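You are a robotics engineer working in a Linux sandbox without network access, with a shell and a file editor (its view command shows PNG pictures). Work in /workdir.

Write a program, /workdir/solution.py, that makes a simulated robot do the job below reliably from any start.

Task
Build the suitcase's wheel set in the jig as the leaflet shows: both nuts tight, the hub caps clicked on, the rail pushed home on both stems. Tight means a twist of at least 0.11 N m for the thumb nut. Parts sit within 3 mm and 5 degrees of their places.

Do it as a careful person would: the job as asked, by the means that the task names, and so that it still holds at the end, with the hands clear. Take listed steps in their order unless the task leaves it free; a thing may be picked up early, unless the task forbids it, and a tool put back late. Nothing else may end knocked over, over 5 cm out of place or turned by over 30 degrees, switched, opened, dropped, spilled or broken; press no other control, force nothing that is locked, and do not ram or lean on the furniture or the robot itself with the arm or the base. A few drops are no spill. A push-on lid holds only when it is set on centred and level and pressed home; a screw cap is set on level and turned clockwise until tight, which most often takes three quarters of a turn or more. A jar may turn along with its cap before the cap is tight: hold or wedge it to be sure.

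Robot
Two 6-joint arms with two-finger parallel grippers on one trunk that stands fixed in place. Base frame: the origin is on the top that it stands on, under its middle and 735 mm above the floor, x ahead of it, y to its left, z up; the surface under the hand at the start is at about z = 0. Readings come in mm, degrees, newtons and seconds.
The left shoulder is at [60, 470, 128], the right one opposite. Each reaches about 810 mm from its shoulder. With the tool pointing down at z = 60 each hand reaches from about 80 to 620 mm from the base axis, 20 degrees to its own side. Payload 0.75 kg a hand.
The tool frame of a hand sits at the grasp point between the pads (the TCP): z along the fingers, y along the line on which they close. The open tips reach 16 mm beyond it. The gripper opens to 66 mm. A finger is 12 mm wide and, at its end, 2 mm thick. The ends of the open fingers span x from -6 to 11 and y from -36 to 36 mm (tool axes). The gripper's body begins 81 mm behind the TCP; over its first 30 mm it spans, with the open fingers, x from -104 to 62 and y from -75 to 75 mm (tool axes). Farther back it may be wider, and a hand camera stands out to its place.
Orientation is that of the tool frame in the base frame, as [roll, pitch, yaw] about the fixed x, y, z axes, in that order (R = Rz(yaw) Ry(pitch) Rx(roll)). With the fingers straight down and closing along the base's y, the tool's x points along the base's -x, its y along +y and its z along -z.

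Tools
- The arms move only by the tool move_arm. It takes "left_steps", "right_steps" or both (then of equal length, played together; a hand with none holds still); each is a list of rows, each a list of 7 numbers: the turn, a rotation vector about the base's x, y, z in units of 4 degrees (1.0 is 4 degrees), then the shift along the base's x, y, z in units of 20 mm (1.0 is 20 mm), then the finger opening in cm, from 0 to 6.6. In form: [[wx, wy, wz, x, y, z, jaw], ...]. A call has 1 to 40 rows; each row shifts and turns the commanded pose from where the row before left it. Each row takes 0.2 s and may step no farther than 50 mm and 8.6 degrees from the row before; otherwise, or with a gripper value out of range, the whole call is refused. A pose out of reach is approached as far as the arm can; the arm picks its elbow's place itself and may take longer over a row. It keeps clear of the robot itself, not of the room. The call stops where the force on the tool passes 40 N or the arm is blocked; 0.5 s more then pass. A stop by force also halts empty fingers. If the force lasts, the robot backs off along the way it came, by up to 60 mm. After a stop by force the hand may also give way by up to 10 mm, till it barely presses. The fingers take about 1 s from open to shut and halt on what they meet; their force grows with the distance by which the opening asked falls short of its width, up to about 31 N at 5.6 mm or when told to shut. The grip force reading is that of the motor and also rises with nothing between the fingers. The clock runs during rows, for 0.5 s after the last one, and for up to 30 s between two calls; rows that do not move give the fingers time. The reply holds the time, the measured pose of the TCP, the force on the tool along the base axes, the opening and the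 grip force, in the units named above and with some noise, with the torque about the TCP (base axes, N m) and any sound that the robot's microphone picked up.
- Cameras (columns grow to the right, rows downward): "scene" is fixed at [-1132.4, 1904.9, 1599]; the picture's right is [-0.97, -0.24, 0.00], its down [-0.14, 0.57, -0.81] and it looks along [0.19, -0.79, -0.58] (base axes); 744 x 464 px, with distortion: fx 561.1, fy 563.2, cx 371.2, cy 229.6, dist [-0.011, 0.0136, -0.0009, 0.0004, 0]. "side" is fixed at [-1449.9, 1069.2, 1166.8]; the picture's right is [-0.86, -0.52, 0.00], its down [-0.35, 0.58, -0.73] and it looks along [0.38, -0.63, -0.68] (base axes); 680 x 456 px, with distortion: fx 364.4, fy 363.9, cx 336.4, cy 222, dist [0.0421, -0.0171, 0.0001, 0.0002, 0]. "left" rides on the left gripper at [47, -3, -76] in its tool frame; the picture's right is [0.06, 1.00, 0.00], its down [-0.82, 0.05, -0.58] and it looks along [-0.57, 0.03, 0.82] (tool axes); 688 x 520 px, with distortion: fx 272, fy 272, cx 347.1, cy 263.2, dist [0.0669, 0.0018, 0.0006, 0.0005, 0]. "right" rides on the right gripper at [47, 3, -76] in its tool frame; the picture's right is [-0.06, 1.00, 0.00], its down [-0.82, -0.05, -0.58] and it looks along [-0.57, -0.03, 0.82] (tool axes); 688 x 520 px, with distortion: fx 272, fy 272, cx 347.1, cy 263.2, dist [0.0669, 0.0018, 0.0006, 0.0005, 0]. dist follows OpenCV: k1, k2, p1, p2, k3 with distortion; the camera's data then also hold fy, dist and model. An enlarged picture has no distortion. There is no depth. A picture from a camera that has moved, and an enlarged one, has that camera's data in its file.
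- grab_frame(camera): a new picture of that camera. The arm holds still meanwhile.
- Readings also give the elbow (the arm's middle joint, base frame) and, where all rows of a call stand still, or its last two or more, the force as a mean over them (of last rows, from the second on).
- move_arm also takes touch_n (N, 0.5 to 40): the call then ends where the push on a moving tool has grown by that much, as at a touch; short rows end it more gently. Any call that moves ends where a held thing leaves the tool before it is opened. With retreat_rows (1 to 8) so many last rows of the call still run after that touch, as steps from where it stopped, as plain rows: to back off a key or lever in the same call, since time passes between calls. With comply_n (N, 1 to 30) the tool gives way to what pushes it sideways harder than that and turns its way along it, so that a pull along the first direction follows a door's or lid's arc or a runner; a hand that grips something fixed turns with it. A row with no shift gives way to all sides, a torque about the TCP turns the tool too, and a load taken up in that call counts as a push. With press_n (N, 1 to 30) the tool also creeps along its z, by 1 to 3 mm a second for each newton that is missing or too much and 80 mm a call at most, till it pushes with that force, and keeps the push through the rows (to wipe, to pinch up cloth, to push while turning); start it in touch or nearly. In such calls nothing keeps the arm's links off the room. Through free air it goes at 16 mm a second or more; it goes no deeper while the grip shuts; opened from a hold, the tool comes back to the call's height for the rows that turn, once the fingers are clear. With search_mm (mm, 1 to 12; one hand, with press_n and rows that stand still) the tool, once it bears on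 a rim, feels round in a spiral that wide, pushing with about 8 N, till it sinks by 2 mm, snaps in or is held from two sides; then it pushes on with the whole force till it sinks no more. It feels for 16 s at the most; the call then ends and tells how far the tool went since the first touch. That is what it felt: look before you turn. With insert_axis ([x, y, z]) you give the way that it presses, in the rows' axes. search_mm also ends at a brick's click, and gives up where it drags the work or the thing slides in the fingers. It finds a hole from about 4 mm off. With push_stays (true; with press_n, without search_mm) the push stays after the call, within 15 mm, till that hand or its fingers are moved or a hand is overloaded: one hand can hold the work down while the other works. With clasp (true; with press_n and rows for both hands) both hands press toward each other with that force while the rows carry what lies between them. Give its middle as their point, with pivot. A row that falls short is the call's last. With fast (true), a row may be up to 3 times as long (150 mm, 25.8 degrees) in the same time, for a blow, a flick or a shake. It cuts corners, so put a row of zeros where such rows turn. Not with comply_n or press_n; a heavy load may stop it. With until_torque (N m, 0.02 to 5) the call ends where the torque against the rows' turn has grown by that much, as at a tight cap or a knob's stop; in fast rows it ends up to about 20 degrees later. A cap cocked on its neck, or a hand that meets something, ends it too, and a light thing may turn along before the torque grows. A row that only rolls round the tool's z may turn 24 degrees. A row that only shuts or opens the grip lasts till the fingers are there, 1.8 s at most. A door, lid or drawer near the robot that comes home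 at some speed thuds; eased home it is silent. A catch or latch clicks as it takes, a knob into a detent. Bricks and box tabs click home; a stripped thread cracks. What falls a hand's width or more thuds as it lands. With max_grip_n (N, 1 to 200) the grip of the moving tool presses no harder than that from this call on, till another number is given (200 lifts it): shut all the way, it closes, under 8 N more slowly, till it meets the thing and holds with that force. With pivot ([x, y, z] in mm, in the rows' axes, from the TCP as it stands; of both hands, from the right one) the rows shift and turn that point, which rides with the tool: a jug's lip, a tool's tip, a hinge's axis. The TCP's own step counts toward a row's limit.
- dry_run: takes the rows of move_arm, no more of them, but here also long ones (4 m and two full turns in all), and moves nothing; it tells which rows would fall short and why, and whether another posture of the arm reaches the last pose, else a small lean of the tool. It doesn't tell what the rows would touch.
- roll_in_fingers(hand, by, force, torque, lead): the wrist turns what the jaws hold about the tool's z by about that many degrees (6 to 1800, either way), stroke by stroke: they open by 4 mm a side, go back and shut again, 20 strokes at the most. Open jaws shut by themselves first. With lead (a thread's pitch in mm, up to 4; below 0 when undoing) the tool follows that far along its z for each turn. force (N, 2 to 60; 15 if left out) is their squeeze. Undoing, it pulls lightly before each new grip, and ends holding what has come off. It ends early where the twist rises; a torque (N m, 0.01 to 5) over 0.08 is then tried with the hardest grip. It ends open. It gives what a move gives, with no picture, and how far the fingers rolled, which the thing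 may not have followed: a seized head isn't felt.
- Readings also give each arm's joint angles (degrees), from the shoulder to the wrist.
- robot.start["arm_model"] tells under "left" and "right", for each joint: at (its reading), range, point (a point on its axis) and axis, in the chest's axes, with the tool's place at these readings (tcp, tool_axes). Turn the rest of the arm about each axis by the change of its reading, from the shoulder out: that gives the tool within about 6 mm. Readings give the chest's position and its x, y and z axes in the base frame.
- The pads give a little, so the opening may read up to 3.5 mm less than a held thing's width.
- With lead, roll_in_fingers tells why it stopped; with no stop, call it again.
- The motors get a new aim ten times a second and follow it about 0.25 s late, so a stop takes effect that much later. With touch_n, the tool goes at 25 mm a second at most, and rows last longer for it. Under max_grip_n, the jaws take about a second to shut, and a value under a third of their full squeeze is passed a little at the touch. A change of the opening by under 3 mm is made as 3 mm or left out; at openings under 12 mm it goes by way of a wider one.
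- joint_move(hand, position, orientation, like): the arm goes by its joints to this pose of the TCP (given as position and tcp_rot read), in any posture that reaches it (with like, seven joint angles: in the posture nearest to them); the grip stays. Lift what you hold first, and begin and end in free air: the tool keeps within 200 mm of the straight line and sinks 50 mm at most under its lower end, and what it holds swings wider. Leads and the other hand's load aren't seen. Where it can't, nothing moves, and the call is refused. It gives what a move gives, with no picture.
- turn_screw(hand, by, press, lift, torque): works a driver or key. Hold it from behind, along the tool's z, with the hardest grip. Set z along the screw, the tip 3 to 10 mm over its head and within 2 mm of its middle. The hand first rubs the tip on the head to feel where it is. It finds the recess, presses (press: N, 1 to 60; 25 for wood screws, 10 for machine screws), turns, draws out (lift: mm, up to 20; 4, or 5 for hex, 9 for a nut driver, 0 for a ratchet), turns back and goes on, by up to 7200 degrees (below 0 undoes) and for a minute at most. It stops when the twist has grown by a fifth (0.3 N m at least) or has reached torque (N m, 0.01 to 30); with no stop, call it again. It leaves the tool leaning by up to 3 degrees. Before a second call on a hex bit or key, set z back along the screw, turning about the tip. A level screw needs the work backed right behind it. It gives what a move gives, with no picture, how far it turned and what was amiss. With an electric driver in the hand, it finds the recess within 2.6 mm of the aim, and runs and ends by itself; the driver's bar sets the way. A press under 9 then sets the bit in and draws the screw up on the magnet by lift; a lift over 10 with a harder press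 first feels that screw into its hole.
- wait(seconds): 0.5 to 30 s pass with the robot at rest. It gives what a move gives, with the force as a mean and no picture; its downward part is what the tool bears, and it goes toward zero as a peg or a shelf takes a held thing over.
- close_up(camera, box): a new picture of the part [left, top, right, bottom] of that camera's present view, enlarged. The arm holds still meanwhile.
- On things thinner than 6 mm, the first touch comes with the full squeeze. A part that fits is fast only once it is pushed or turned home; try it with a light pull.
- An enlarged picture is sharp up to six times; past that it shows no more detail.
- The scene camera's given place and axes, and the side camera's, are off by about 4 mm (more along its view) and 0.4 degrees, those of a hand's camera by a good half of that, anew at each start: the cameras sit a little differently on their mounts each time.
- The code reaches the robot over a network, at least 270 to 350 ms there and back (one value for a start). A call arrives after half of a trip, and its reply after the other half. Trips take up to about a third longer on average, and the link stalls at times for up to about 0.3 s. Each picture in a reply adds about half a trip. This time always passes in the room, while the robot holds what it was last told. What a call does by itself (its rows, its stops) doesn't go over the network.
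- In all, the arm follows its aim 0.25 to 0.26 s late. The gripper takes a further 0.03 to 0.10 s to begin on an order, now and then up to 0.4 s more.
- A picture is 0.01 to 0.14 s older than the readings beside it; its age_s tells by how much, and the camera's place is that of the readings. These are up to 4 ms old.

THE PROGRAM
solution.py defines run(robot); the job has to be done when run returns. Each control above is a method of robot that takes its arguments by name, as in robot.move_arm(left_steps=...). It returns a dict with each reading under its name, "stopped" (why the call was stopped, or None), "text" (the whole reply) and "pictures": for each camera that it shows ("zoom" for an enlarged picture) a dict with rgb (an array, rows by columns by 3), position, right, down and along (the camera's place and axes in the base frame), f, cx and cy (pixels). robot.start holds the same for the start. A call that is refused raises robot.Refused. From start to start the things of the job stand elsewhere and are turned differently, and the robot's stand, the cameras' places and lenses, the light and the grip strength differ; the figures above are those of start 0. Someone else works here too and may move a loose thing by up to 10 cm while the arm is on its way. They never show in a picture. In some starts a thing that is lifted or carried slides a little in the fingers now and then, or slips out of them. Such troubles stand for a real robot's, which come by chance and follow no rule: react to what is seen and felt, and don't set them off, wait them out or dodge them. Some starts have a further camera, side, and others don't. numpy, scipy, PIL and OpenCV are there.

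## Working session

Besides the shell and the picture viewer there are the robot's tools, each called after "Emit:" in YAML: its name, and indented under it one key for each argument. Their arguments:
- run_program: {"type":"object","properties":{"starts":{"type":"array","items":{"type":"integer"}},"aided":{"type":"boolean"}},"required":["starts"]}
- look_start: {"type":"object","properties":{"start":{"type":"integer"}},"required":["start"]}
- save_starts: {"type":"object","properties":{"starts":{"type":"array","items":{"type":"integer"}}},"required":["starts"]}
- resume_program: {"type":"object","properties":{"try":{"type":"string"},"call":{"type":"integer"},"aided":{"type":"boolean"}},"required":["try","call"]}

Start 0 reads:
t: 0.0
left_position: [395.9, 469.6, 204.2]
left_tcp_rot: [179.9, -0.6, -180.0]
left_contact_force: [-0.1, -0.2, -0.6]
left_wrist_torque: [0.01, 0.05, -0.01]
left_finger_gap: 66.1
left_finger_force: 0.1
left_joint angles: [0.1, -3.9, 0.0, 99.1, -0.1, 85.4, 0.1]
left_elbow: [98.9, 470.2, 430.9]
right_position: [287.0, -305.0, 344.3]
right_tcp_rot: [-179.6, -0.4, -179.9]
right_contact_force: [-0.2, 0.2, 0.7]
right_wrist_torque: [0.01, 0.01, -0.07]
right_finger_gap: 66.1
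right_finger_force: 0.1
right_joint angles: [36.1, -10.5, 0.0, 79.0, -0.1, 112.1, 35.9]
right_elbow: [62.9, -468.0, 434.2]
chest position: [0.1, 0.0, 127.9]
chest axes: [[1.0, 0.0, 0.0], [0.0, 1.0, 0.0], [0.0, 0.0, 1.0]]
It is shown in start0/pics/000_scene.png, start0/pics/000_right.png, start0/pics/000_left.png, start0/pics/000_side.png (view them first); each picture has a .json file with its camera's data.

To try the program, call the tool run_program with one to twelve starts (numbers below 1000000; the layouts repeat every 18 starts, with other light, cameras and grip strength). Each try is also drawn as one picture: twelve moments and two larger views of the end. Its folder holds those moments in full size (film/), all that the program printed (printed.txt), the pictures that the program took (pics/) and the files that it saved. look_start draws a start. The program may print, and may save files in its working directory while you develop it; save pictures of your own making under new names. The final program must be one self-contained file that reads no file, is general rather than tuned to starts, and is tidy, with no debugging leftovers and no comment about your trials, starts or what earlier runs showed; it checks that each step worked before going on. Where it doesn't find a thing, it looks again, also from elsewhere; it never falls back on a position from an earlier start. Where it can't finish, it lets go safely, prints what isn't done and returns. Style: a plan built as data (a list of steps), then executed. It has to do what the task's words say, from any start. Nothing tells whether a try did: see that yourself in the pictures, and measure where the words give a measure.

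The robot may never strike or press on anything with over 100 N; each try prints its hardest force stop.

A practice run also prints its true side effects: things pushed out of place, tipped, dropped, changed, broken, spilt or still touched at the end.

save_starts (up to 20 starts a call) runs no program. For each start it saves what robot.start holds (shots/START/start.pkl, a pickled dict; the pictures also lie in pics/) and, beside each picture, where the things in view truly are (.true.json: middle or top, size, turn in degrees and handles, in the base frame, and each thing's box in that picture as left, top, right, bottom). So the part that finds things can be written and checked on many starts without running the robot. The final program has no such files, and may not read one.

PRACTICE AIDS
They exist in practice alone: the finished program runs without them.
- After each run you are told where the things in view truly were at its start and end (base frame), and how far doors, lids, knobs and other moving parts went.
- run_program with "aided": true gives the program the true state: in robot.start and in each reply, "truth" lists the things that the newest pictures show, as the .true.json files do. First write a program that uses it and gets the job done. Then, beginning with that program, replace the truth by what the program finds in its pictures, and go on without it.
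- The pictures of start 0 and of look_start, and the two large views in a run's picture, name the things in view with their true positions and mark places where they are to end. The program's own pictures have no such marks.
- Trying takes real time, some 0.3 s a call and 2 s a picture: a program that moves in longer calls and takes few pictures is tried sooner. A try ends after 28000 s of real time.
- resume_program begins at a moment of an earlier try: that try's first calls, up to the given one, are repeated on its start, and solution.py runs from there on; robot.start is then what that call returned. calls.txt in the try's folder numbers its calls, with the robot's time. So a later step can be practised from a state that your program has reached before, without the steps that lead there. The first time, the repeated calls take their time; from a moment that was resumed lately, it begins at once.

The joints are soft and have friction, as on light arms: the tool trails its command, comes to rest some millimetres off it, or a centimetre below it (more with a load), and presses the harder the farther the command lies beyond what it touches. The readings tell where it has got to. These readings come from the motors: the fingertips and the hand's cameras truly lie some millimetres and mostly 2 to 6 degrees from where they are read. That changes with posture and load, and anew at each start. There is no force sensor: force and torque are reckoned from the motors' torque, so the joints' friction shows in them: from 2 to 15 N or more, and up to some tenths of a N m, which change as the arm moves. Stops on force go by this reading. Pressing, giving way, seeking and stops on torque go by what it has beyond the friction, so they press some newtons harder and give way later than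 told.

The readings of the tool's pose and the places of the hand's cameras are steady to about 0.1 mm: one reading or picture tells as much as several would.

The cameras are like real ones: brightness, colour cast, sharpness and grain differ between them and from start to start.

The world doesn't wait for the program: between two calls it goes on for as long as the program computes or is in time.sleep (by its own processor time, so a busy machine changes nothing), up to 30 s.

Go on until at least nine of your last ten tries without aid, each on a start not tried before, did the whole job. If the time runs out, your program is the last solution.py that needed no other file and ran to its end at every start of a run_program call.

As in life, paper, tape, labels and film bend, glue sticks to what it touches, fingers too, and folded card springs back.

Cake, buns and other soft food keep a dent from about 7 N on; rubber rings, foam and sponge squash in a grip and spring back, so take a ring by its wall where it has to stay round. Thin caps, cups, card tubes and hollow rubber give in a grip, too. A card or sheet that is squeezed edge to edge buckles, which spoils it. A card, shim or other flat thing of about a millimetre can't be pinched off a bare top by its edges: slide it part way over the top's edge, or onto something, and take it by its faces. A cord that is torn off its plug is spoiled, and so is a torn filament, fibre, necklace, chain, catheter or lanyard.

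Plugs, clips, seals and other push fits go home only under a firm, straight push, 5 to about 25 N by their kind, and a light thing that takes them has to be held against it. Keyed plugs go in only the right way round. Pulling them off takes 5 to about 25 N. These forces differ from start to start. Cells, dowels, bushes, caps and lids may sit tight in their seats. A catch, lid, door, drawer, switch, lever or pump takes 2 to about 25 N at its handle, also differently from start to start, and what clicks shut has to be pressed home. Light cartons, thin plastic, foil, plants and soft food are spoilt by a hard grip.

```bash
cd /workdir; ls -laR . | head -60; cat start0/pics/*.json | head -100; nproc; python3 -c "import cv2, numpy, scipy; print(cv2.__version__, numpy.__version__, scipy.__version__)"
```

```text
.:
total 16
drwxr-xr-x  4 agent agent 4096 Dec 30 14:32 .
drwxr-xr-x 22 root  root  4096 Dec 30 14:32 ..
drwxr-xr-x  2 agent agent 4096 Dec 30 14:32 pics
drwxr-xr-x  3 agent agent 4096 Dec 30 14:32 start0

./pics:
total 8
drwxr-xr-x 2 agent agent 4096 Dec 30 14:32 .
drwxr-xr-x 4 agent agent 4096 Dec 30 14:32 ..

./start0:
total 12
drwxr-xr-x 3 agent agent 4096 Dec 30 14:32 .
drwxr-xr-x 4 agent agent 4096 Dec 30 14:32 ..
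drwxr-xr-x 2 agent agent 4096 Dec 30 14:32 pics

./start0/pics:
total 2012
drwxr-xr-x 2 agent agent   4096 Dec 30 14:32 .
drwxr-xr-x 3 agent agent   4096 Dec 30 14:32 ..
-rw-r--r-- 1 agent agent    273 Jan  1  1970 000_left.json
-rw-r--r-- 1 agent agent 476037 Jan  1  1970 000_left.png
-rw-r--r-- 1 agent agent    273 Jan  1  1970 000_right.json
-rw-r--r-- 1 agent agent 558374 Jan  1  1970 000_right.png
-rw-r--r-- 1 agent agent    278 Jan  1  1970 000_scene.json
-rw-r--r-- 1 agent agent 502834 Jan  1  1970 000_scene.png
-rw-r--r-- 1 agent agent    276 Jan  1  1970 000_side.json
-rw-r--r-- 1 agent agent 491150 Jan  1  1970 000_side.png
{"position": [349.5, 467.0, 280.7], "right": [-0.0613, 0.9982, -0.0003], "down": [0.8221, 0.0506, 0.5672], "along": [0.5661, 0.0345, -0.8236], "f": 272.0, "cx": 347.1, "cy": 263.2, "fy": 272.0, "dist": [0.0669, 0.0018, 0.0006, 0.0005, 0], "model": "radial", "age_s": 0.091}{"position": [239.7, -301.9, 419.4], "right": [0.0579, 0.9982, -0.0095], "down": [0.8207, -0.0422, 0.5697], "along": [0.5684, -0.0408, -0.8218], "f": 272.0, "cx": 347.1, "cy": 263.2, "fy": 272.0, "dist": [0.0669, 0.0018, 0.0006, 0.0005, 0], "model": "radial", "age_s": 0.1}{"position": [-1132.4, 1904.9, 1599.0], "right": [-0.9716, -0.2368, 0.0], "down": [-0.1381, 0.5666, -0.8123], "along": [0.1924, -0.7892, -0.5832], "f": 561.1, "cx": 371.2, "cy": 229.6, "fy": 563.2, "dist": [-0.011, 0.0136, -0.0009, 0.0004, 0], "model": "radial", "age_s": 0.107}{"position": [-1449.9, 1069.2, 1166.8], "right": [-0.8557, -0.5175, 0.0], "down": [-0.3512, 0.5808, -0.7344], "along": [0.38, -0.6284, -0.6788], "f": 364.4, "cx": 336.4, "cy": 222.0, "fy": 363.9, "dist": [0.0421, -0.0171, 0.0001, 0.0002, 0], "model": "radial", "age_s": 0.083}2
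4.12.0 2.3.5 1.16.1
```

View /workdir/start0/pics/000_scene.png

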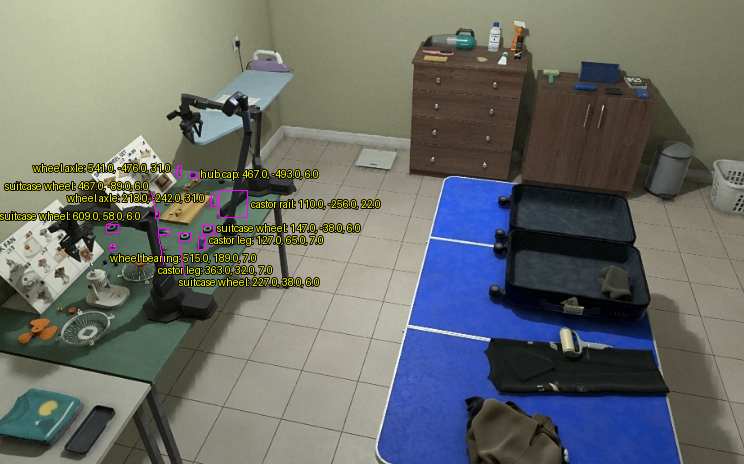

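View /workdir/start0/pics/000_right.png

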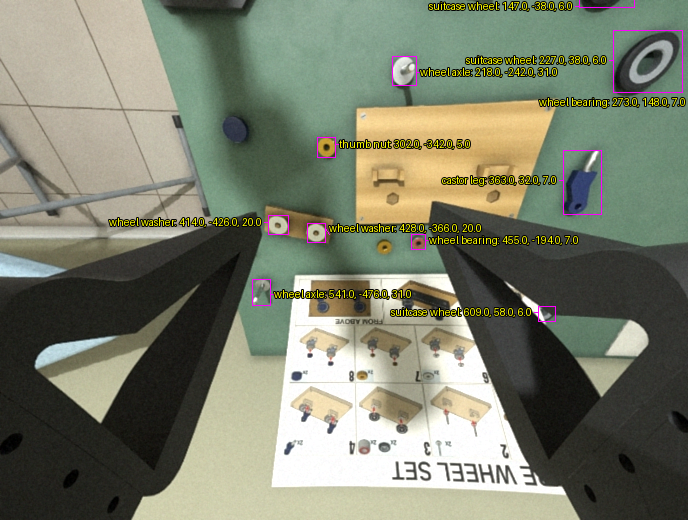

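View /workdir/start0/pics/000_left.png

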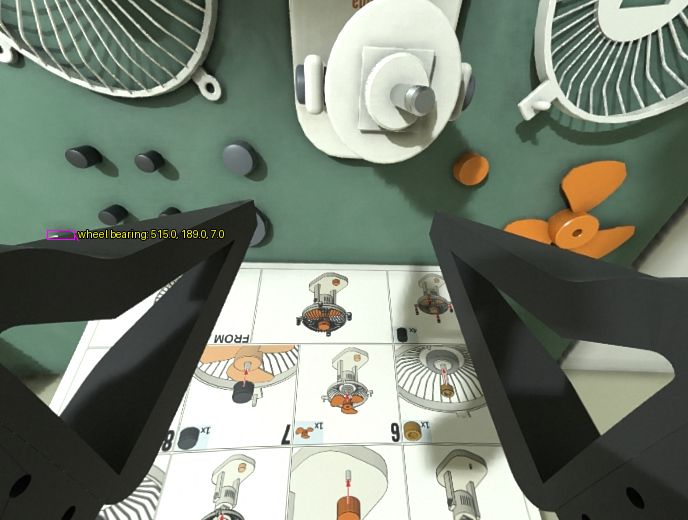

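View /workdir/start0/pics/000_side.png

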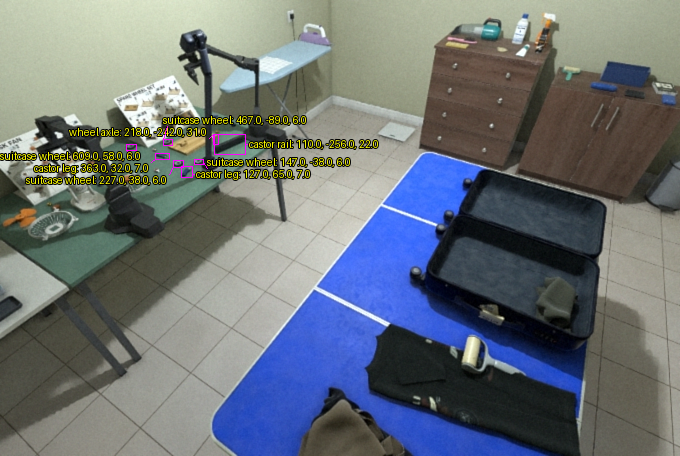

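Emit:
save_starts:
  starts: [0,1,2,3,4,5,6,7,8,9,10,11,12,13,14,15,16,17]

```text
shots/0: start.pkl, pics/000_scene.true.json, pics/000_right.true.json, pics/000_left.true.json, pics/000_side.true.json
shots/1: start.pkl, pics/000_scene.true.json, pics/000_right.true.json, pics/000_left.true.json, pics/000_side.true.json
shots/2: start.pkl, pics/000_scene.true.json, pics/000_right.true.json, pics/000_left.true.json, pics/000_side.true.json
shots/3: start.pkl, pics/000_scene.true.json, pics/000_right.true.json, pics/000_left.true.json, pics/000_side.true.json
shots/4: start.pkl, pics/000_scene.true.json, pics/000_right.true.json, pics/000_left.true.json, pics/000_side.true.json
shots/5: start.pkl, pics/000_scene.true.json, pics/000_right.true.json, pics/000_left.true.json, pics/000_side.true.json
shots/6: start.pkl, pics/000_scene.true.json, pics/000_right.true.json, pics/000_left.true.json, pics/000_side.true.json
shots/7: start.pkl, pics/000_scene.true.json, pics/000_right.true.json, pics/000_left.true.json, pics/000_side.true.json
shots/8: start.pkl, pics/000_scene.true.json, pics/000_right.true.json, pics/000_left.true.json, pics/000_side.true.json
shots/9: start.pkl, pics/000_scene.true.json, pics/000_right.true.json, pics/000_left.true.json, pics/000_side.true.json
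shots/10: start.pkl, pics/000_scene.true.json, pics/000_right.true.json, pics/000_left.true.json, pics/000_side.true.json
shots/11: start.pkl, pics/000_scene.true.json, pics/000_right.true.json, pics/000_left.true.json, pics/000_side.true.json
shots/12: start.pkl, pics/000_scene.true.json, pics/000_right.true.json, pics/000_left.true.json, pics/000_side.true.json
shots/13: start.pkl, pics/000_scene.true.json, pics/000_right.true.json, pics/000_left.true.json, pics/000_side.true.json
shots/14: start.pkl, pics/000_scene.true.json, pics/000_right.true.json, pics/000_left.true.json, pics/000_side.true.json
shots/15: start.pkl, pics/000_scene.true.json, pics/000_right.true.json, pics/000_left.true.json, pics/000_side.true.json
shots/16: start.pkl, pics/000_scene.true.json, pics/000_right.true.json, pics/000_left.true.json, pics/000_side.true.json
shots/17: start.pkl, pics/000_scene.true.json, pics/000_right.true.json, pics/000_left.true.json, pics/000_side.true.json
```

Emit:
look_start:
  start: 1

```text
t: 0.0
left_position: [290.1, 10.3, 223.8]
left_tcp_rot: [179.2, -0.3, 180.0]
left_contact_force: [-0.1, 0.1, 0.2]
left_wrist_torque: [-0.01, 0.0, 0.0]
left_finger_gap: 66.0
left_finger_force: 0.1
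left_joint angles: [63.4, 38.6, 0.0, 32.2, 0.0, 110.0, 63.3]
left_elbow: [165.1, 261.2, 325.1]
right_position: [333.7, -442.1, 271.3]
right_tcp_rot: [-179.9, -0.2, -179.9]
right_contact_force: [0.1, 0.0, 0.1]
right_wrist_torque: [0.01, 0.01, 0.0]
right_finger_gap: 66.0
right_finger_force: 0.0
right_joint angles: [5.9, -15.3, 0.0, 98.0, -0.1, 97.6, 5.8]
right_elbow: [38.0, -472.0, 432.9]
chest position: [-0.1, 0.0, 128.2]
chest axes: [[1.0, 0.0, 0.0], [0.0, 1.0, 0.0], [0.0, 0.0, 1.0]]
pictures: runs/002_start1/pics/000_scene.png, runs/002_start1/pics/000_right.png, runs/002_start1/pics/000_left.png, runs/002_start1/pics/000_side.png
```

```bash
cd /workdir; cat shots/0/pics/000_right.true.json; echo; cat shots/0/pics/000_scene.true.json; python3 -c "
import pickle
d=pickle.load(open('shots/0/start.pkl','rb'))
for k,v in d.items():
    if k=='pictures':
        for c,p in v.items(): print(c,{a:(b if a!='rgb' else b.shape) for a,b in p.items()})
    else: print(k,repr(v))
"
```

```text
{"time_s": 0.0, "things": [{"name": "wheel axle", "centre": [218.0, -242.0, 31.0], "size": [27.0, 26.0, 62.0], "yaw": -92.0, "tilt": 0, "foot_top_z": [0.0, 62.0], "box": [392, 56, 416, 85]}, {"name": "wheel bearing", "centre": [515.0, 189.0, 7.0], "size": [22.0, 22.0, 13.0], "yaw": -99.0, "tilt": 0, "foot_top_z": [0.0, 13.0]}, {"name": "suitcase wheel", "centre": [609.0, 58.0, 6.0], "size": [52.0, 52.0, 12.0], "yaw": 13.0, "tilt": 0, "foot_top_z": [0.0, 12.0], "box": [538, 306, 555, 321]}, {"name": "wheel bearing", "centre": [273.0, 148.0, 7.0], "size": [22.0, 22.0, 13.0], "yaw": -6.0, "tilt": 0, "foot_top_z": [0.0, 13.0], "box": [706, 91, 725, 114]}, {"name": "suitcase wheel", "centre": [147.0, -38.0, 6.0], "size": [52.0, 52.0, 12.0], "yaw": -86.0, "tilt": 0, "foot_top_z": [0.0, 12.0], "box":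 [579, -18, 634, 7]}, {"name": "castor leg", "centre": [363.0, 32.0, 7.0], "size": [37.0, 89.0, 13.0], "yaw": -95.0, "tilt": 0, "foot_top_z": [0.0, 13.0], "box": [563, 150, 601, 214]}, {"name": "wheel washer", "centre": [428.0, -366.0, 20.0], "size": [31.0, 31.0, 4.0], "yaw": -103.0, "tilt": 0, "foot_top_z": [18.0, 22.0], "box": [307, 223, 325, 242]}, {"name": "wheel axle", "centre": [541.0, -476.0, 31.0], "size": [27.0, 26.0, 62.0], "yaw": 143.0, "tilt": 0, "foot_top_z": [0.0, 62.0], "box": [252, 279, 270, 305]}, {"name": "wheel bearing", "centre": [455.0, -194.0, 7.0], "size": [22.0, 22.0, 13.0], "yaw": 115.0, "tilt": 0, "foot_top_z": [0.0, 13.0], "box": [411, 234, 425, 249]}, {"name": "suitcase wheel", "centre": [227.0, 38.0, 6.0], "size": [52.0, 52.0, 12.0], "yaw": 140.0, "tilt": 0, "foot_top_z": [0.0, 12.0], "box": [613, 30, 682, 92]}, {"name": "suitcase wheel", "centre": [467.0, -89.0, 6.0], "size": [52.0, 52.0, 12.0], "yaw": -60.0, "tilt": 0, "foot_top_z": [0.0, 12.0]}, {"name": "castor leg", "centre": [127.0, 65.0, 7.0], "size": [37.0, 89.0, 13.0], "yaw": 6.0, "tilt": 0, "foot_top_z": [0.0, 13.0]}, {"name": "wheel washer", "centre": [414.0, -426.0, 20.0], "size": [31.0, 31.0, 4.0], "yaw": -103.0, "tilt": 0, "foot_top_z": [18.0, 22.0], "box": [268, 215, 288, 234]}, {"name": "castor rail", "centre": [110.0, -256.0, 22.0], "size": [200.0, 22.0, 43.0], "yaw": 77.0, "tilt": 0, "foot_top_z": [0.0, 43.0]}, {"name": "thumb nut", "centre": [302.0, -342.0, 5.0], "size": [26.0, 26.0, 9.0], "yaw": 116.0, "tilt": 0, "foot_top_z": [0.0, 9.0], "box": [317, 137, 335, 157]}, {"name": "hub cap", "centre": [467.0, -493.0, 6.0], "size": [32.0, 32.0, 12.0], "yaw": 48.0, "tilt": 0, "foot_top_z": [0.0, 13.0]}]}
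{"time_s": 0.0, "things": [{"name": "wheel axle", "centre": [218.0, -242.0, 31.0], "size": [27.0, 26.0, 62.0], "yaw": -92.0, "tilt": 0, "foot_top_z": [0.0, 62.0], "box": [211, 195, 216, 207]}, {"name": "wheel bearing", "centre": [515.0, 189.0, 7.0], "size": [22.0, 22.0, 13.0], "yaw": -99.0, "tilt": 0, "foot_top_z": [0.0, 13.0], "box": [110, 244, 115, 249]}, {"name": "suitcase wheel", "centre": [609.0, 58.0, 6.0], "size": [52.0, 52.0, 12.0], "yaw": 13.0, "tilt": 0, "foot_top_z": [0.0, 12.0], "box": [106, 224, 118, 232]}, {"name": "wheel bearing", "centre": [273.0, 148.0, 7.0], "size": [22.0, 22.0, 13.0], "yaw": -6.0, "tilt": 0, "foot_top_z": [0.0, 13.0]}, {"name": "suitcase wheel", "centre": [147.0, -38.0, 6.0], "size": [52.0, 52.0, 12.0], "yaw": -86.0, "tilt": 0, "foot_top_z": [0.0, 12.0], "box": [202, 225, 213, 234]}, {"name": "castor leg", "centre": [363.0, 32.0, 7.0], "size": [37.0, 89.0, 13.0], "yaw": -95.0, "tilt": 0, "foot_top_z": [0.0, 13.0], "box": [158, 228, 169, 234]}, {"name": "wheel washer", "centre": [428.0, -366.0, 20.0], "size": [31.0, 31.0, 4.0], "yaw": -103.0, "tilt": 0, "foot_top_z": [18.0, 22.0]}, {"name": "wheel axle", "centre": [541.0, -476.0, 31.0], "size": [27.0, 26.0, 62.0], "yaw": 143.0, "tilt": 0, "foot_top_z": [0.0, 62.0], "box": [177, 165, 181, 176]}, {"name": "wheel bearing", "centre": [455.0, -194.0, 7.0], "size": [22.0, 22.0, 13.0], "yaw": 115.0, "tilt": 0, "foot_top_z": [0.0, 13.0]}, {"name": "suitcase wheel", "centre": [227.0, 38.0, 6.0], "size": [52.0, 52.0, 12.0], "yaw": 140.0, "tilt": 0, "foot_top_z": [0.0, 12.0], "box": [179, 232, 190, 240]}, {"name": "suitcase wheel", "centre": [467.0, -89.0, 6.0], "size": [52.0, 52.0, 12.0], "yaw": -60.0, "tilt": 0, "foot_top_z": [0.0, 12.0], "box": [155, 211, 159, 218]}, {"name": "castor leg", "centre":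 [127.0, 65.0, 7.0], "size": [37.0, 89.0, 13.0], "yaw": 6.0, "tilt": 0, "foot_top_z": [0.0, 13.0], "box": [198, 236, 205, 249]}, {"name": "wheel washer", "centre": [414.0, -426.0, 20.0], "size": [31.0, 31.0, 4.0], "yaw": -103.0, "tilt": 0, "foot_top_z": [18.0, 22.0]}, {"name": "castor rail", "centre": [110.0, -256.0, 22.0], "size": [200.0, 22.0, 43.0], "yaw": 77.0, "tilt": 0, "foot_top_z": [0.0, 43.0], "box": [219, 190, 247, 217]}, {"name": "thumb nut", "centre": [302.0, -342.0, 5.0], "size": [26.0, 26.0, 9.0], "yaw": 116.0, "tilt": 0, "foot_top_z": [0.0, 9.0]}, {"name": "hub cap", "centre": [467.0, -493.0, 6.0], "size": [32.0, 32.0, 12.0], "yaw": 48.0, "tilt": 0, "foot_top_z": [0.0, 13.0], "box": [190, 172, 196, 177]}]}stopped None
text 't: 0.0\nleft_position: [395.9, 469.6, 204.2]\nleft_tcp_rot: [179.9, -0.6, -180.0]\nleft_contact_force: [-0.1, -0.2, -0.6]\nleft_wrist_torque: [0.01, 0.05, -0.01]\nleft_finger_gap: 66.1\nleft_finger_force: 0.1\nleft_joint angles: [0.1, -3.9, 0.0, 99.1, -0.1, 85.4, 0.1]\nleft_elbow: [98.9, 470.2, 430.9]\nright_position: [287.0, -305.0, 344.3]\nright_tcp_rot: [-179.6, -0.4, -179.9]\nright_contact_force: [-0.2, 0.2, 0.7]\nright_wrist_torque: [0.01, 0.01, -0.07]\nright_finger_gap: 66.1\nright_finger_force: 0.1\nright_joint angles: [36.1, -10.5, 0.0, 79.0, -0.1, 112.1, 35.9]\nright_elbow: [62.9, -468.0, 434.2]\nchest position: [0.1, 0.0, 127.9]\nchest axes: [[1.0, 0.0, 0.0], [0.0, 1.0, 0.0], [0.0, 0.0, 1.0]]'
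t 0.0
left_position [395.9, 469.6, 204.2]
left_tcp_rot [179.9, -0.6, -180.0]
left_contact_force [-0.1, -0.2, -0.6]
left_wrist_torque [0.01, 0.05, -0.01]
left_finger_gap 66.1
left_finger_force 0.1
left_joint angles [0.1, -3.9, 0.0, 99.1, -0.1, 85.4, 0.1]
left_elbow [98.9, 470.2, 430.9]
right_position [287.0, -305.0, 344.3]
right_tcp_rot [-179.6, -0.4, -179.9]
right_contact_force [-0.2, 0.2, 0.7]
right_wrist_torque [0.01, 0.01, -0.07]
right_finger_gap 66.1
right_finger_force 0.1
right_joint angles [36.1, -10.5, 0.0, 79.0, -0.1, 112.1, 35.9]
right_elbow [62.9, -468.0, 434.2]
chest position [0.1, 0.0, 127.9]
chest axes [[1.0, 0.0, 0.0], [0.0, 1.0, 0.0], [0.0, 0.0, 1.0]]
scene {'position': array([-1132.4,  1904.9,  1599. ]), 'right': array([-0.9716, -0.2368,  0.    ]), 'down': array([-0.1381,  0.5666, -0.8123]), 'along': array([ 0.1924, -0.7892, -0.5832]), 'f': 561.1, 'cx': 371.2, 'cy': 229.6, 'fy': 563.2, 'dist': array([-0.011 ,  0.0136, -0.0009,  0.0004,  0.    ]), 'model': 'radial', 'age_s': 0.107, 'rgb': (464, 744, 3)}
right {'position': array([ 239.7, -301.9,  419.4]), 'right': array([ 0.0579,  0.9982, -0.0095]), 'down': array([ 0.8207, -0.0422,  0.5697]), 'along': array([ 0.5684, -0.0408, -0.8218]), 'f': 272.0, 'cx': 347.1, 'cy': 263.2, 'fy': 272.0, 'dist': array([0.0669, 0.0018, 0.0006, 0.0005, 0.    ]), 'model': 'radial', 'age_s': 0.1, 'rgb': (520, 688, 3)}
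left {'position': array([349.5, 467. , 280.7]), 'right': array([-6.130e-02,  9.982e-01, -3.000e-04]), 'down': array([0.8221, 0.0506, 0.5672]), 'along': array([ 0.5661,  0.0345, -0.8236]), 'f': 272.0, 'cx': 347.1, 'cy': 263.2, 'fy': 272.0, 'dist': array([0.0669, 0.0018, 0.0006, 0.0005, 0.    ]), 'model': 'radial', 'age_s': 0.091, 'rgb': (520, 688, 3)}
side {'position': array([-1449.9,  1069.2,  1166.8]), 'right': array([-0.8557, -0.5175,  0.    ]), 'down': array([-0.3512,  0.5808, -0.7344]), 'along': array([ 0.38  , -0.6284, -0.6788]), 'f': 364.4, 'cx': 336.4, 'cy': 222.0, 'fy': 363.9, 'dist': array([ 0.0421, -0.0171,  0.0001,  0.0002,  0.    ]), 'model': 'radial', 'age_s': 0.083, 'rgb': (456, 680, 3)}
arm_model {'left': {'at': [0.11, -3.87, 0.0, 99.1, -0.07, 85.37, 0.12], 'range': [[-175.0, 175.0], [-104.0, 70.0], [0.0, 0.0], [2.0, 178.0], [-175.0, 175.0], [-105.0, 126.0], [-175.0, 175.0]], 'point': [[60.0, 470.0, -48.0], [60.0, 470.0, 0.0], [60.0, 470.0, 0.0], [99.2, 469.9, 303.4], [298.3, 469.5, 285.2], [397.9, 469.3, 276.1], [396.8, 469.5, 171.3]], 'axis': [[0.0, 0.0, -1.0], [0.002, 1.0, 0.0], [0.0, 0.0, 0.0], [0.002, 1.0, 0.0], [-0.9958, 0.0019, 0.0911], [0.0021, 1.0, 0.0013], [0.0104, -0.0013, 0.9999]], 'slides': [False, False, False, False, False, False, False], 'tcp': [395.9, 469.6, 76.3], 'tool_axes': [[-1.0, -0.0008, 0.0096], [-0.0008, 1.0, 0.0013], [-0.0096, 0.0013, -1.0]]}, 'right': {'at': [36.06, -10.54, 0.0, 79.0, -0.07, 112.12, 35.94], 'range': [[-175.0, 175.0], [-104.0, 70.0], [0.0, 0.0], [2.0, 178.0], [-175.0, 175.0], [-105.0, 126.0], [-175.0, 175.0]], 'point': [[60.0, -470.0, -48.0], [60.0, -470.0, 0.0], [60.0, -470.0, 0.0], [63.0, -467.8, 305.9], [213.4, -358.3, 379.3], [288.5, -303.6, 416.0], [287.8, -304.3, 311.3]], 'axis': [[0.0, 0.0, 1.0], [-0.5887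, 0.8084, 0.0], [0.0, 0.0, 0.0], [-0.5887, 0.8084, 0.0], [0.7519, 0.5476, 0.3672], [-0.5883, 0.8086, -0.0011], [-0.0076, -0.0069, -0.9999]], 'slides': [False, False, False, False, False, False, False], 'tcp': [287.1, -304.9, 216.3], 'tool_axes': [[-1.0, -0.0009, 0.0068], [-0.0009, 1.0, -0.0068], [-0.0068, -0.0068, -1.0]]}}
```

View /workdir/runs/002_start1/pics/000_left.png

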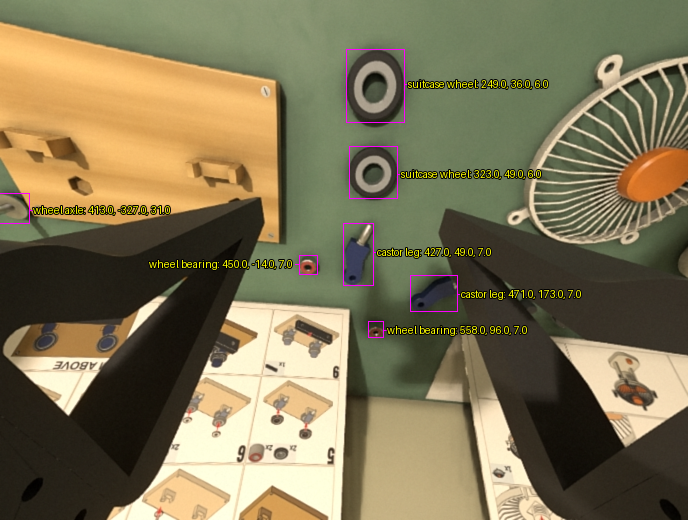

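View /workdir/runs/002_start1/pics/000_right.png

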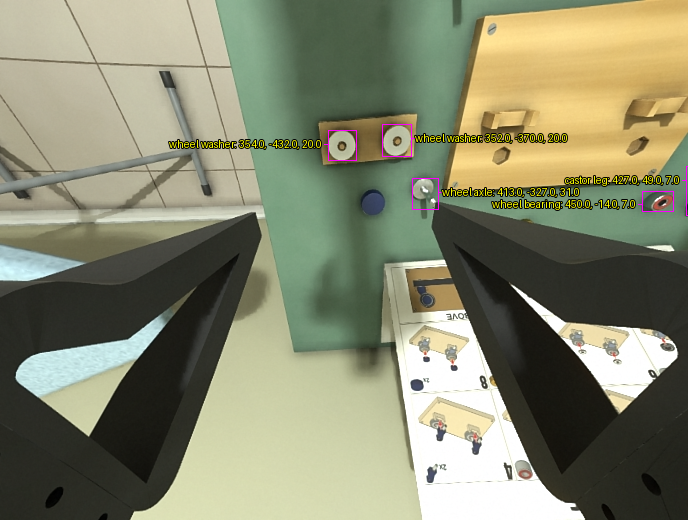

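View /workdir/runs/002_start1/pics/000_scene.png

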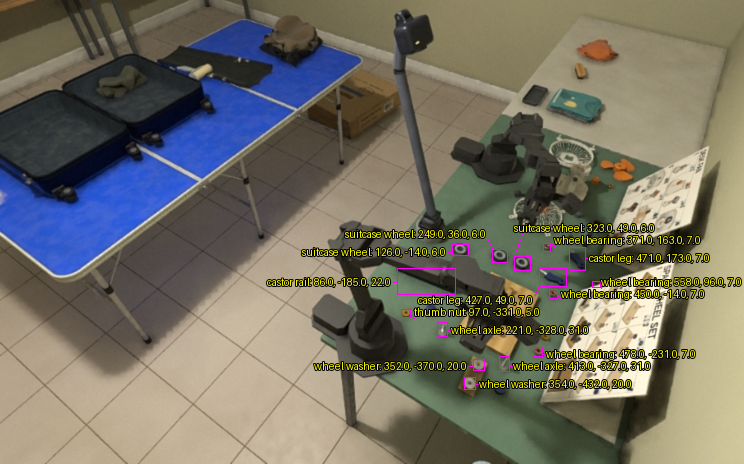

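```bash
cd /workdir; python3 -c "
import json,glob,pickle
for s in range(18):
    T={}
    for f in glob.glob(f'shots/{s}/pics/*.true.json'):
        for t in json.load(open(f))['things']:
            T[(t['name'],tuple(t['centre']))]=t
    d=pickle.load(open(f'shots/{s}/start.pkl','rb'))
    print('== start',s,len(T),d['left_position'],d['right_position'],d['arm_model']['left']['point'][1],d['arm_model']['right']['point'][1], d['chest position'],'scene',d['pictures']['scene']['position'])
    by={}
    for k in sorted(T): by.setdefault(k[0],[]).append((*[int(x) for x in k[1][:2]],int(T[k]['yaw'])))
    for n,v in by.items(): 
        t=[x for k,x in T.items() if k[0]==n][0]
        print('   ',n,t['size'],v)
"
```

```text
== start 0 16 [395.9, 469.6, 204.2] [287.0, -305.0, 344.3] [60.0, 470.0, 0.0] [60.0, -470.0, 0.0] [0.1, 0.0, 127.9] scene [-1132.4  1904.9  1599. ]
    castor leg [37.0, 89.0, 13.0] [(127, 65, 6), (363, 32, -95)]
    castor rail [200.0, 22.0, 43.0] [(110, -256, 77)]
    hub cap [32.0, 32.0, 12.0] [(467, -493, 48)]
    suitcase wheel [52.0, 52.0, 12.0] [(147, -38, -86), (227, 38, 140), (467, -89, -60), (609, 58, 13)]
    thumb nut [26.0, 26.0, 9.0] [(302, -342, 116)]
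    wheel axle [27.0, 26.0, 62.0] [(218, -242, -92), (541, -476, 143)]
    wheel bearing [22.0, 22.0, 13.0] [(273, 148, -6), (455, -194, 115), (515, 189, -99)]
    wheel washer [31.0, 31.0, 4.0] [(414, -426, -103), (428, -366, -103)]
== start 1 16 [290.1, 10.3, 223.8] [333.7, -442.1, 271.3] [60.0, 470.0, 0.0] [60.0, -470.0, 0.0] [-0.1, 0.0, 128.2] scene [ 397.7 -987.4 1186.8]
    castor leg [37.0, 89.0, 13.0] [(427, 49, -107), (471, 173, -148)]
    castor rail [200.0, 22.0, 43.0] [(86, -185, -173)]
    suitcase wheel [52.0, 52.0, 12.0] [(126, -14, -64), (129, -104, 32), (249, 36, -1), (323, 49, -96)]
    thumb nut [26.0, 26.0, 9.0] [(97, -331, 45)]
    wheel axle [27.0, 26.0, 62.0] [(221, -328, -161), (413, -327, -58)]
    wheel bearing [22.0, 22.0, 13.0] [(371, 163, 47), (450, -14, -155), (478, -231, 75), (558, 96, 67)]
    wheel washer [31.0, 31.0, 4.0] [(352, -370, -88), (354, -432, -88)]
== start 2 16 [396.2, 469.7, 204.9] [309.3, -428.1, 334.1] [60.0, 470.0, 0.0] [60.0, -470.0, 0.0] [-0.0, -0.1, 127.9] scene [-573.5  989.7 1561.7]
    castor leg [37.0, 89.0, 13.0] [(144, 156, 99), (421, 46, -14)]
    castor rail [200.0, 22.0, 43.0] [(212, -192, -89)]
    suitcase wheel [52.0, 52.0, 12.0] [(138, -64, 48), (274, 43, -167), (299, 138, -70), (455, 157, 66)]
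    thumb nut [26.0, 26.0, 9.0] [(129, -266, -98)]
    wheel axle [27.0, 26.0, 62.0] [(345, -462, 5), (394, -454, -56)]
    wheel bearing [22.0, 22.0, 13.0] [(267, -360, -165), (268, -16, 168), (453, -109, 166), (490, -211, -54)]
    wheel washer [31.0, 31.0, 4.0] [(480, -405, -80), (491, -466, -80)]
== start 3 16 [290.3, 5.0, 224.5] [391.7, -334.8, 227.2] [60.0, 470.0, 0.0] [60.0, -470.0, 0.0] [0.0, -0.2, 128.0] scene [ -671.2 -1301.1  1432.9]
    castor leg [37.0, 89.0, 13.0] [(375, 81, -80), (488, 86, 65)]
    castor rail [200.0, 22.0, 43.0] [(130, -114, 90)]
    suitcase wheel [52.0, 52.0, 12.0] [(122, 72, -100), (268, 106, 145), (358, 8, -4), (536, 167, 93)]
    thumb nut [26.0, 26.0, 9.0] [(523, -494, 64)]
    wheel axle [27.0, 26.0, 62.0] [(304, -465, 78), (485, -297, 120)]
    wheel bearing [22.0, 22.0, 13.0] [(57, -63, 64), (187, -170, -170), (394, -319, -46), (498, -209, -138)]
    wheel washer [31.0, 31.0, 4.0] [(405, -451, -90), (405, -389, -90)]
== start 4 16 [289.0, 25.4, 225.0] [321.9, -340.0, 261.0] [60.0, 470.0, 0.0] [60.0, -470.0, 0.0] [-0.2, -0.1, 128.1] scene [-1786.8  1215.5  1146.6]
    castor leg [37.0, 89.0, 13.0] [(400, 163, 93), (402, 12, 40)]
    castor rail [200.0, 22.0, 43.0] [(218, -203, -91)]
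    hub cap [32.0, 32.0, 12.0] [(84, -226, -88)]
    suitcase wheel [52.0, 52.0, 12.0] [(162, -29, -7), (246, -3, -94), (268, 152, -154), (451, -120, -79)]
    thumb nut [26.0, 26.0, 9.0] [(172, -125, -159)]
    wheel axle [27.0, 26.0, 62.0] [(268, -382, -85), (431, -408, -146)]
    wheel bearing [22.0, 22.0, 13.0] [(379, 113, 12), (457, -264, -43), (514, 128, 179)]
    wheel washer [31.0, 31.0, 4.0] [(368, -489, -91), (370, -427, -91)]
== start 5 16 [396.1, 469.3, 204.2] [298.1, -423.3, 318.0] [60.0, 470.0, 0.0] [60.0, -470.0, 0.0] [0.1, -0.0, 128.0] scene [-733.8 1177.  1354.8]
    castor leg [37.0, 89.0, 13.0] [(350, 8, 118), (472, -9, 69)]
    castor rail [200.0, 22.0, 43.0] [(201, -174, -77)]
    suitcase wheel [52.0, 52.0, 12.0] [(106, -77, -39), (173, 75, -45), (270, 136, 139), (488, -109, -89)]
    thumb nut [26.0, 26.0, 9.0] [(464, -347, -102)]
    wheel axle [27.0, 26.0, 62.0] [(271, -344, -99), (463, -236, -62)]
    wheel bearing [22.0, 22.0, 13.0] [(219, -306, -42), (331, -351, 135), (363, 149, 98), (483, -185, 155)]
    wheel washer [31.0, 31.0, 4.0] [(356, -433, -82), (365, -494, -82)]
== start 6 16 [396.5, 470.5, 277.7] [309.4, -281.3, 281.5] [60.0, 470.0, 0.0] [60.0, -470.0, 0.0] [0.0, 0.1, 127.9] scene [-1534.4  1102.9  1053. ]
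    castor leg [37.0, 89.0, 13.0] [(398, 65, -89), (414, 142, -65)]
    castor rail [200.0, 22.0, 43.0] [(121, -139, -97)]
    hub cap [32.0, 32.0, 12.0] [(113, -356, -93)]
    suitcase wheel [52.0, 52.0, 12.0] [(207, 20, -116), (224, 158, 161), (291, 7, -15), (536, 55, 179)]
    thumb nut [26.0, 26.0, 9.0] [(314, -350, 178), (337, -469, -87)]
    wheel axle [27.0, 26.0, 62.0] [(63, -264, -180), (212, -445, -12)]
    wheel bearing [22.0, 22.0, 13.0] [(221, -271, -72), (492, -169, 152)]
    wheel washer [31.0, 31.0, 4.0] [(464, -425, -108), (483, -366, -108)]
== start 7 16 [290.1, 12.4, 224.1] [305.0, -359.6, 273.9] [60.0, 470.0, 0.0] [60.0, -470.0, 0.0] [-0.0, -0.1, 128.0] scene [-1003.5 -1466.4  1197.4]
    castor leg [37.0, 89.0, 13.0] [(365, 4, -100), (432, 134, -14)]
    castor rail [200.0, 22.0, 43.0] [(212, -135, -96)]
    suitcase wheel [52.0, 52.0, 12.0] [(114, -40, 76), (177, 103, -46), (247, 14, -91), (272, 154, -59)]
    thumb nut [26.0, 26.0, 9.0] [(275, -358, -115)]
    wheel axle [27.0, 26.0, 62.0] [(193, -497, 108), (242, -445, -58)]
    wheel bearing [22.0, 22.0, 13.0] [(254, 78, 48), (329, -335, 25), (465, -244, 149), (560, 121, -71)]
    wheel washer [31.0, 31.0, 4.0] [(492, -371, -90), (492, -309, -90)]
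== start 8 16 [290.2, 7.5, 225.0] [271.6, -318.7, 341.1] [60.0, 470.0, 0.0] [60.0, -470.0, 0.0] [-0.1, 0.0, 128.1] scene [  179.7 -1487.8   732.2]
    castor leg [37.0, 89.0, 13.0] [(455, 50, -64), (473, 182, -97)]
    castor rail [200.0, 22.0, 43.0] [(155, -259, 99)]
    suitcase wheel [52.0, 52.0, 12.0] [(196, -99, 112), (220, -8, -138), (263, 96, 132), (342, 6, 21)]
    thumb nut [26.0, 26.0, 9.0] [(102, -34, 94)]
    wheel axle [27.0, 26.0, 62.0] [(313, -315, 115), (458, -250, 174)]
    wheel bearing [22.0, 22.0, 13.0] [(240, -214, 174), (459, -180, 81), (465, -124, 56), (511, 119, 144)]
    wheel washer [31.0, 31.0, 4.0] [(369, -416, -70), (390, -474, -70)]
== start 9 16 [290.0, 10.3, 223.9] [409.0, -330.5, 226.5] [60.0, 470.0, 0.0] [60.0, -470.0, 0.0] [-0.1, 0.0, 127.9] scene [-1217.3  1437.9  1259. ]
    castor leg [37.0, 89.0, 13.0] [(417, 94, 68), (547, 88, -60)]
    castor rail [200.0, 22.0, 43.0] [(145, -314, 147)]
    suitcase wheel [52.0, 52.0, 12.0] [(53, -188, -160), (185, -39, 76), (249, 104, 85), (350, 0, -104)]
    thumb nut [26.0, 26.0, 9.0] [(377, -521, 78)]
    wheel axle [27.0, 26.0, 62.0] [(436, -462, 93), (483, -127, 74)]
    wheel bearing [22.0, 22.0, 13.0] [(279, -60, -110), (431, 22, 177), (466, -62, 19), (511, -281, -80)]
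    wheel washer [31.0, 31.0, 4.0] [(295, -518, -104), (310, -458, -104)]
== start 10 16 [396.9, 470.5, 260.5] [341.2, -376.0, 265.7] [60.0, 470.0, 0.0] [60.0, -470.0, 0.0] [0.0, 0.1, 127.9] scene [-632.2 1123.  1484.2]
    castor leg [37.0, 89.0, 13.0] [(425, 3, -129), (458, -199, -19)]
    castor rail [200.0, 22.0, 43.0] [(225, -142, -90)]
    suitcase wheel [52.0, 52.0, 12.0] [(51, -179, 111), (116, 46, 100), (306, 143, 179), (567, 81, -108)]
    thumb nut [26.0, 26.0, 9.0] [(167, -51, 29)]
    wheel axle [27.0, 26.0, 62.0] [(222, -358, -36), (476, -455, 164)]
    wheel bearing [22.0, 22.0, 13.0] [(21, -302, -58), (120, -99, -84), (124, -168, 91), (250, 50, 28)]
    wheel washer [31.0, 31.0, 4.0] [(304, -419, -74), (321, -479, -74)]
== start 11 16 [289.0, 23.1, 224.4] [403.9, -427.9, 259.4] [60.0, 470.0, 0.0] [60.0, -470.0, 0.0] [0.1, 0.2, 128.1] scene [-1900.   1485.3  1514.6]
    castor leg [37.0, 89.0, 13.0] [(347, 75, -50), (434, -8, -81)]
    castor rail [200.0, 22.0, 43.0] [(79, -209, -115)]
    suitcase wheel [52.0, 52.0, 12.0] [(110, 14, 117), (176, -95, -82), (474, 173, -129), (493, 76, 177)]
    thumb nut [26.0, 26.0, 9.0] [(196, -413, 131)]
    wheel axle [27.0, 26.0, 62.0] [(488, -432, 156), (506, -192, -71)]
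    wheel bearing [22.0, 22.0, 13.0] [(225, 31, 10), (240, 160, 147), (291, -497, -138), (468, -281, 64)]
    wheel washer [31.0, 31.0, 4.0] [(375, -498, -94), (379, -436, -94)]
== start 12 16 [352.5, 39.8, 224.5] [301.5, -186.0, 271.7] [60.0, 470.0, 0.0] [60.0, -470.0, 0.0] [-0.1, -0.0, 128.0] scene [-553.6 1590.  1283.6]
    castor leg [37.0, 89.0, 13.0] [(433, 147, -73), (439, -6, -89)]
    castor rail [200.0, 22.0, 43.0] [(201, -210, 79)]
    suitcase wheel [52.0, 52.0, 12.0] [(100, 8, -99), (222, 69, -177), (294, 152, 99), (588, 124, 87)]
    thumb nut [26.0, 26.0, 9.0] [(98, -68, -19)]
    wheel axle [27.0, 26.0, 62.0] [(419, -342, -11), (476, -231, -69)]
    wheel bearing [22.0, 22.0, 13.0] [(225, -73, -149), (331, -337, -24), (364, 47, -12), (469, -298, -109)]
    wheel washer [31.0, 31.0, 4.0] [(316, -410, -84), (323, -472, -84)]
== start 13 16 [397.1, 469.6, 274.2] [406.6, -440.6, 277.5] [60.0, 470.0, 0.0] [60.0, -470.0, 0.0] [-0.1, 0.0, 127.9] scene [-970.7 1652.9 1270.6]
    castor leg [37.0, 89.0, 13.0] [(386, 6, -90), (584, 103, 38)]
    castor rail [200.0, 22.0, 43.0] [(222, -167, -86)]
    fan stand [120.0, 160.0, 182.0] [(330, 495, -90)]
    hub cap [32.0, 32.0, 12.0] [(453, -519, -155), (489, -459, -96)]
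    suitcase wheel [52.0, 52.0, 12.0] [(205, -9, 106), (225, 101, 15), (476, -97, 152), (480, 80, 47)]
    wheel axle [27.0, 26.0, 62.0] [(112, -176, -12), (321, -410, -94)]
    wheel bearing [22.0, 22.0, 13.0] [(487, -179, -33), (501, -378, 32)]
    wheel washer [31.0, 31.0, 4.0] [(381, -448, -91), (382, -386, -91)]
== start 14 16 [349.6, 59.2, 224.8] [331.6, -255.7, 227.4] [60.0, 470.0, 0.0] [60.0, -470.0, 0.0] [-0.0, 0.0, 128.0] scene [-1055.4   886.8  1434.8]
    castor leg [37.0, 89.0, 13.0] [(330, 86, 0), (458, 8, -97)]
    castor rail [200.0, 22.0, 43.0] [(224, -188, -88)]
    suitcase wheel [52.0, 52.0, 12.0] [(122, -94, 101), (191, 157, 150), (272, -2, 4), (403, 97, -174)]
    thumb nut [26.0, 26.0, 9.0] [(191, -453, -72)]
    wheel axle [27.0, 26.0, 62.0] [(314, -405, 178), (324, -318, 93)]
    wheel bearing [22.0, 22.0, 13.0] [(453, -175, 71), (475, -248, 32), (493, 81, 107), (510, 162, -128)]
    wheel washer [31.0, 31.0, 4.0] [(408, -385, -72), (427, -444, -72)]
== start 15 16 [396.4, 470.0, 276.5] [260.3, -403.6, 281.8] [60.0, 470.0, 0.0] [60.0, -470.0, 0.0] [0.1, -0.1, 128.1] scene [ -415.9 -1179.9  1503.8]
    castor leg [37.0, 89.0, 13.0] [(371, 47, 163), (538, 179, -108)]
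    castor rail [200.0, 22.0, 43.0] [(98, -148, 116)]
    hub cap [32.0, 32.0, 12.0] [(235, -387, -46)]
    suitcase wheel [52.0, 52.0, 12.0] [(107, 3, 165), (210, 143, 23), (286, 8, 162), (334, 149, -68)]
    thumb nut [26.0, 26.0, 9.0] [(469, -319, 135)]
    wheel axle [27.0, 26.0, 62.0] [(304, -459, 169), (334, -404, 25)]
    wheel bearing [22.0, 22.0, 13.0] [(231, -468, -13), (468, 6, -23), (522, -452, 102)]
    wheel washer [31.0, 31.0, 4.0] [(401, -388, -87), (404, -450, -87)]
== start 16 16 [348.5, 66.4, 225.0] [297.9, -192.7, 296.2] [60.0, 470.0, 0.0] [60.0, -470.0, 0.0] [0.2, 0.0, 127.9] scene [-1718.6   983.6  1471. ]
    castor leg [37.0, 89.0, 13.0] [(462, -111, 101), (462, 38, 119)]
    castor rail [200.0, 22.0, 43.0] [(210, -175, -88)]
    suitcase wheel [52.0, 52.0, 12.0] [(82, -108, 64), (116, -16, -13), (336, 2, -167), (473, 171, 137)]
    thumb nut [26.0, 26.0, 9.0] [(503, -410, 59)]
    wheel axle [27.0, 26.0, 62.0] [(155, -145, -93), (483, -336, 155)]
    wheel bearing [22.0, 22.0, 13.0] [(372, -336, 96), (394, 149, -160), (462, -47, -9), (485, -221, 92)]
    wheel washer [31.0, 31.0, 4.0] [(368, -455, -111), (390, -397, -111)]
== start 17 16 [290.2, 2.3, 224.2] [305.6, -379.0, 256.6] [60.0, 470.0, 0.0] [60.0, -470.0, 0.0] [-0.2, 0.0, 127.9] scene [-875.9 1439.9 1471.8]
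    castor leg [37.0, 89.0, 13.0] [(277, 58, -142), (393, 52, -68)]
    castor rail [200.0, 22.0, 43.0] [(93, -211, -147)]
    suitcase wheel [52.0, 52.0, 12.0] [(119, 151, -64), (131, 71, -172), (133, -21, 106), (599, 139, -28)]
    thumb nut [26.0, 26.0, 9.0] [(249, -355, 161)]
    wheel axle [27.0, 26.0, 62.0] [(335, -410, 10), (431, -252, 43)]
    wheel bearing [22.0, 22.0, 13.0] [(229, -303, 22), (337, -342, 72), (487, -340, -11), (520, 87, 78)]
    wheel washer [31.0, 31.0, 4.0] [(410, -450, -94), (414, -388, -94)]
```

```bash
cd /workdir; cat > solution.py <<'EOF'
import numpy as np, cv2
from scipy.spatial.transform import Rotation as Rot

def pose(r,h):
    return np.array(r[h+'_position']), Rot.from_euler('xyz', r[h+'_tcp_rot'], degrees=True)

def go(robot,r,h,p,R,jaw=6.6):
    p0,R0=pose(r,h)
    d=np.array(p)-p0; w=(R*R0.inv()).as_rotvec(degrees=True)
    n=int(max(np.ceil(np.linalg.norm(d)/30),np.ceil(np.linalg.norm(w)/7),1))
    rows=[[*(w/n/4),*(d/n/20),jaw]]*n+[[0]*6+[jaw]]*2
    r=robot.move_arm(**{h+'_steps':rows})
    print('goal',p,R.as_euler('xyz',degrees=True).round(1)); print(r['text']); print(r.keys(), r['pictures'].keys())
    return r

def run(robot):
    print([m for m in dir(robot) if not m.startswith('_')])
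    r=robot.start
    down=Rot.from_euler('xyz',[180,0,180],degrees=True)
    R=Rot.from_euler('y',-35,degrees=True)*down
    r=go(robot,r,'right',[430,-230,300],R)
    f=robot.grab_frame(camera='right'); print(f['text'],f.keys())
    for box in ([230,60,460,233],[230,200,460,373]):
        z=robot.close_up(camera='right',box=box); print(z['text'],{k:(v if k!='rgb' else v.shape) for k,v in z['pictures']['zoom'].items()})
    R=Rot.from_euler('y',-50,degrees=True)*down
    r=go(robot,r,'right',[450,-230,230],R)
    f=robot.grab_frame(camera='right')
    R=Rot.from_euler('y',-65,degrees=True)*down
    r=go(robot,r,'right',[480,-230,220],R)
    f=robot.grab_frame(camera='right')
EOF
```

```text
(no output)
```

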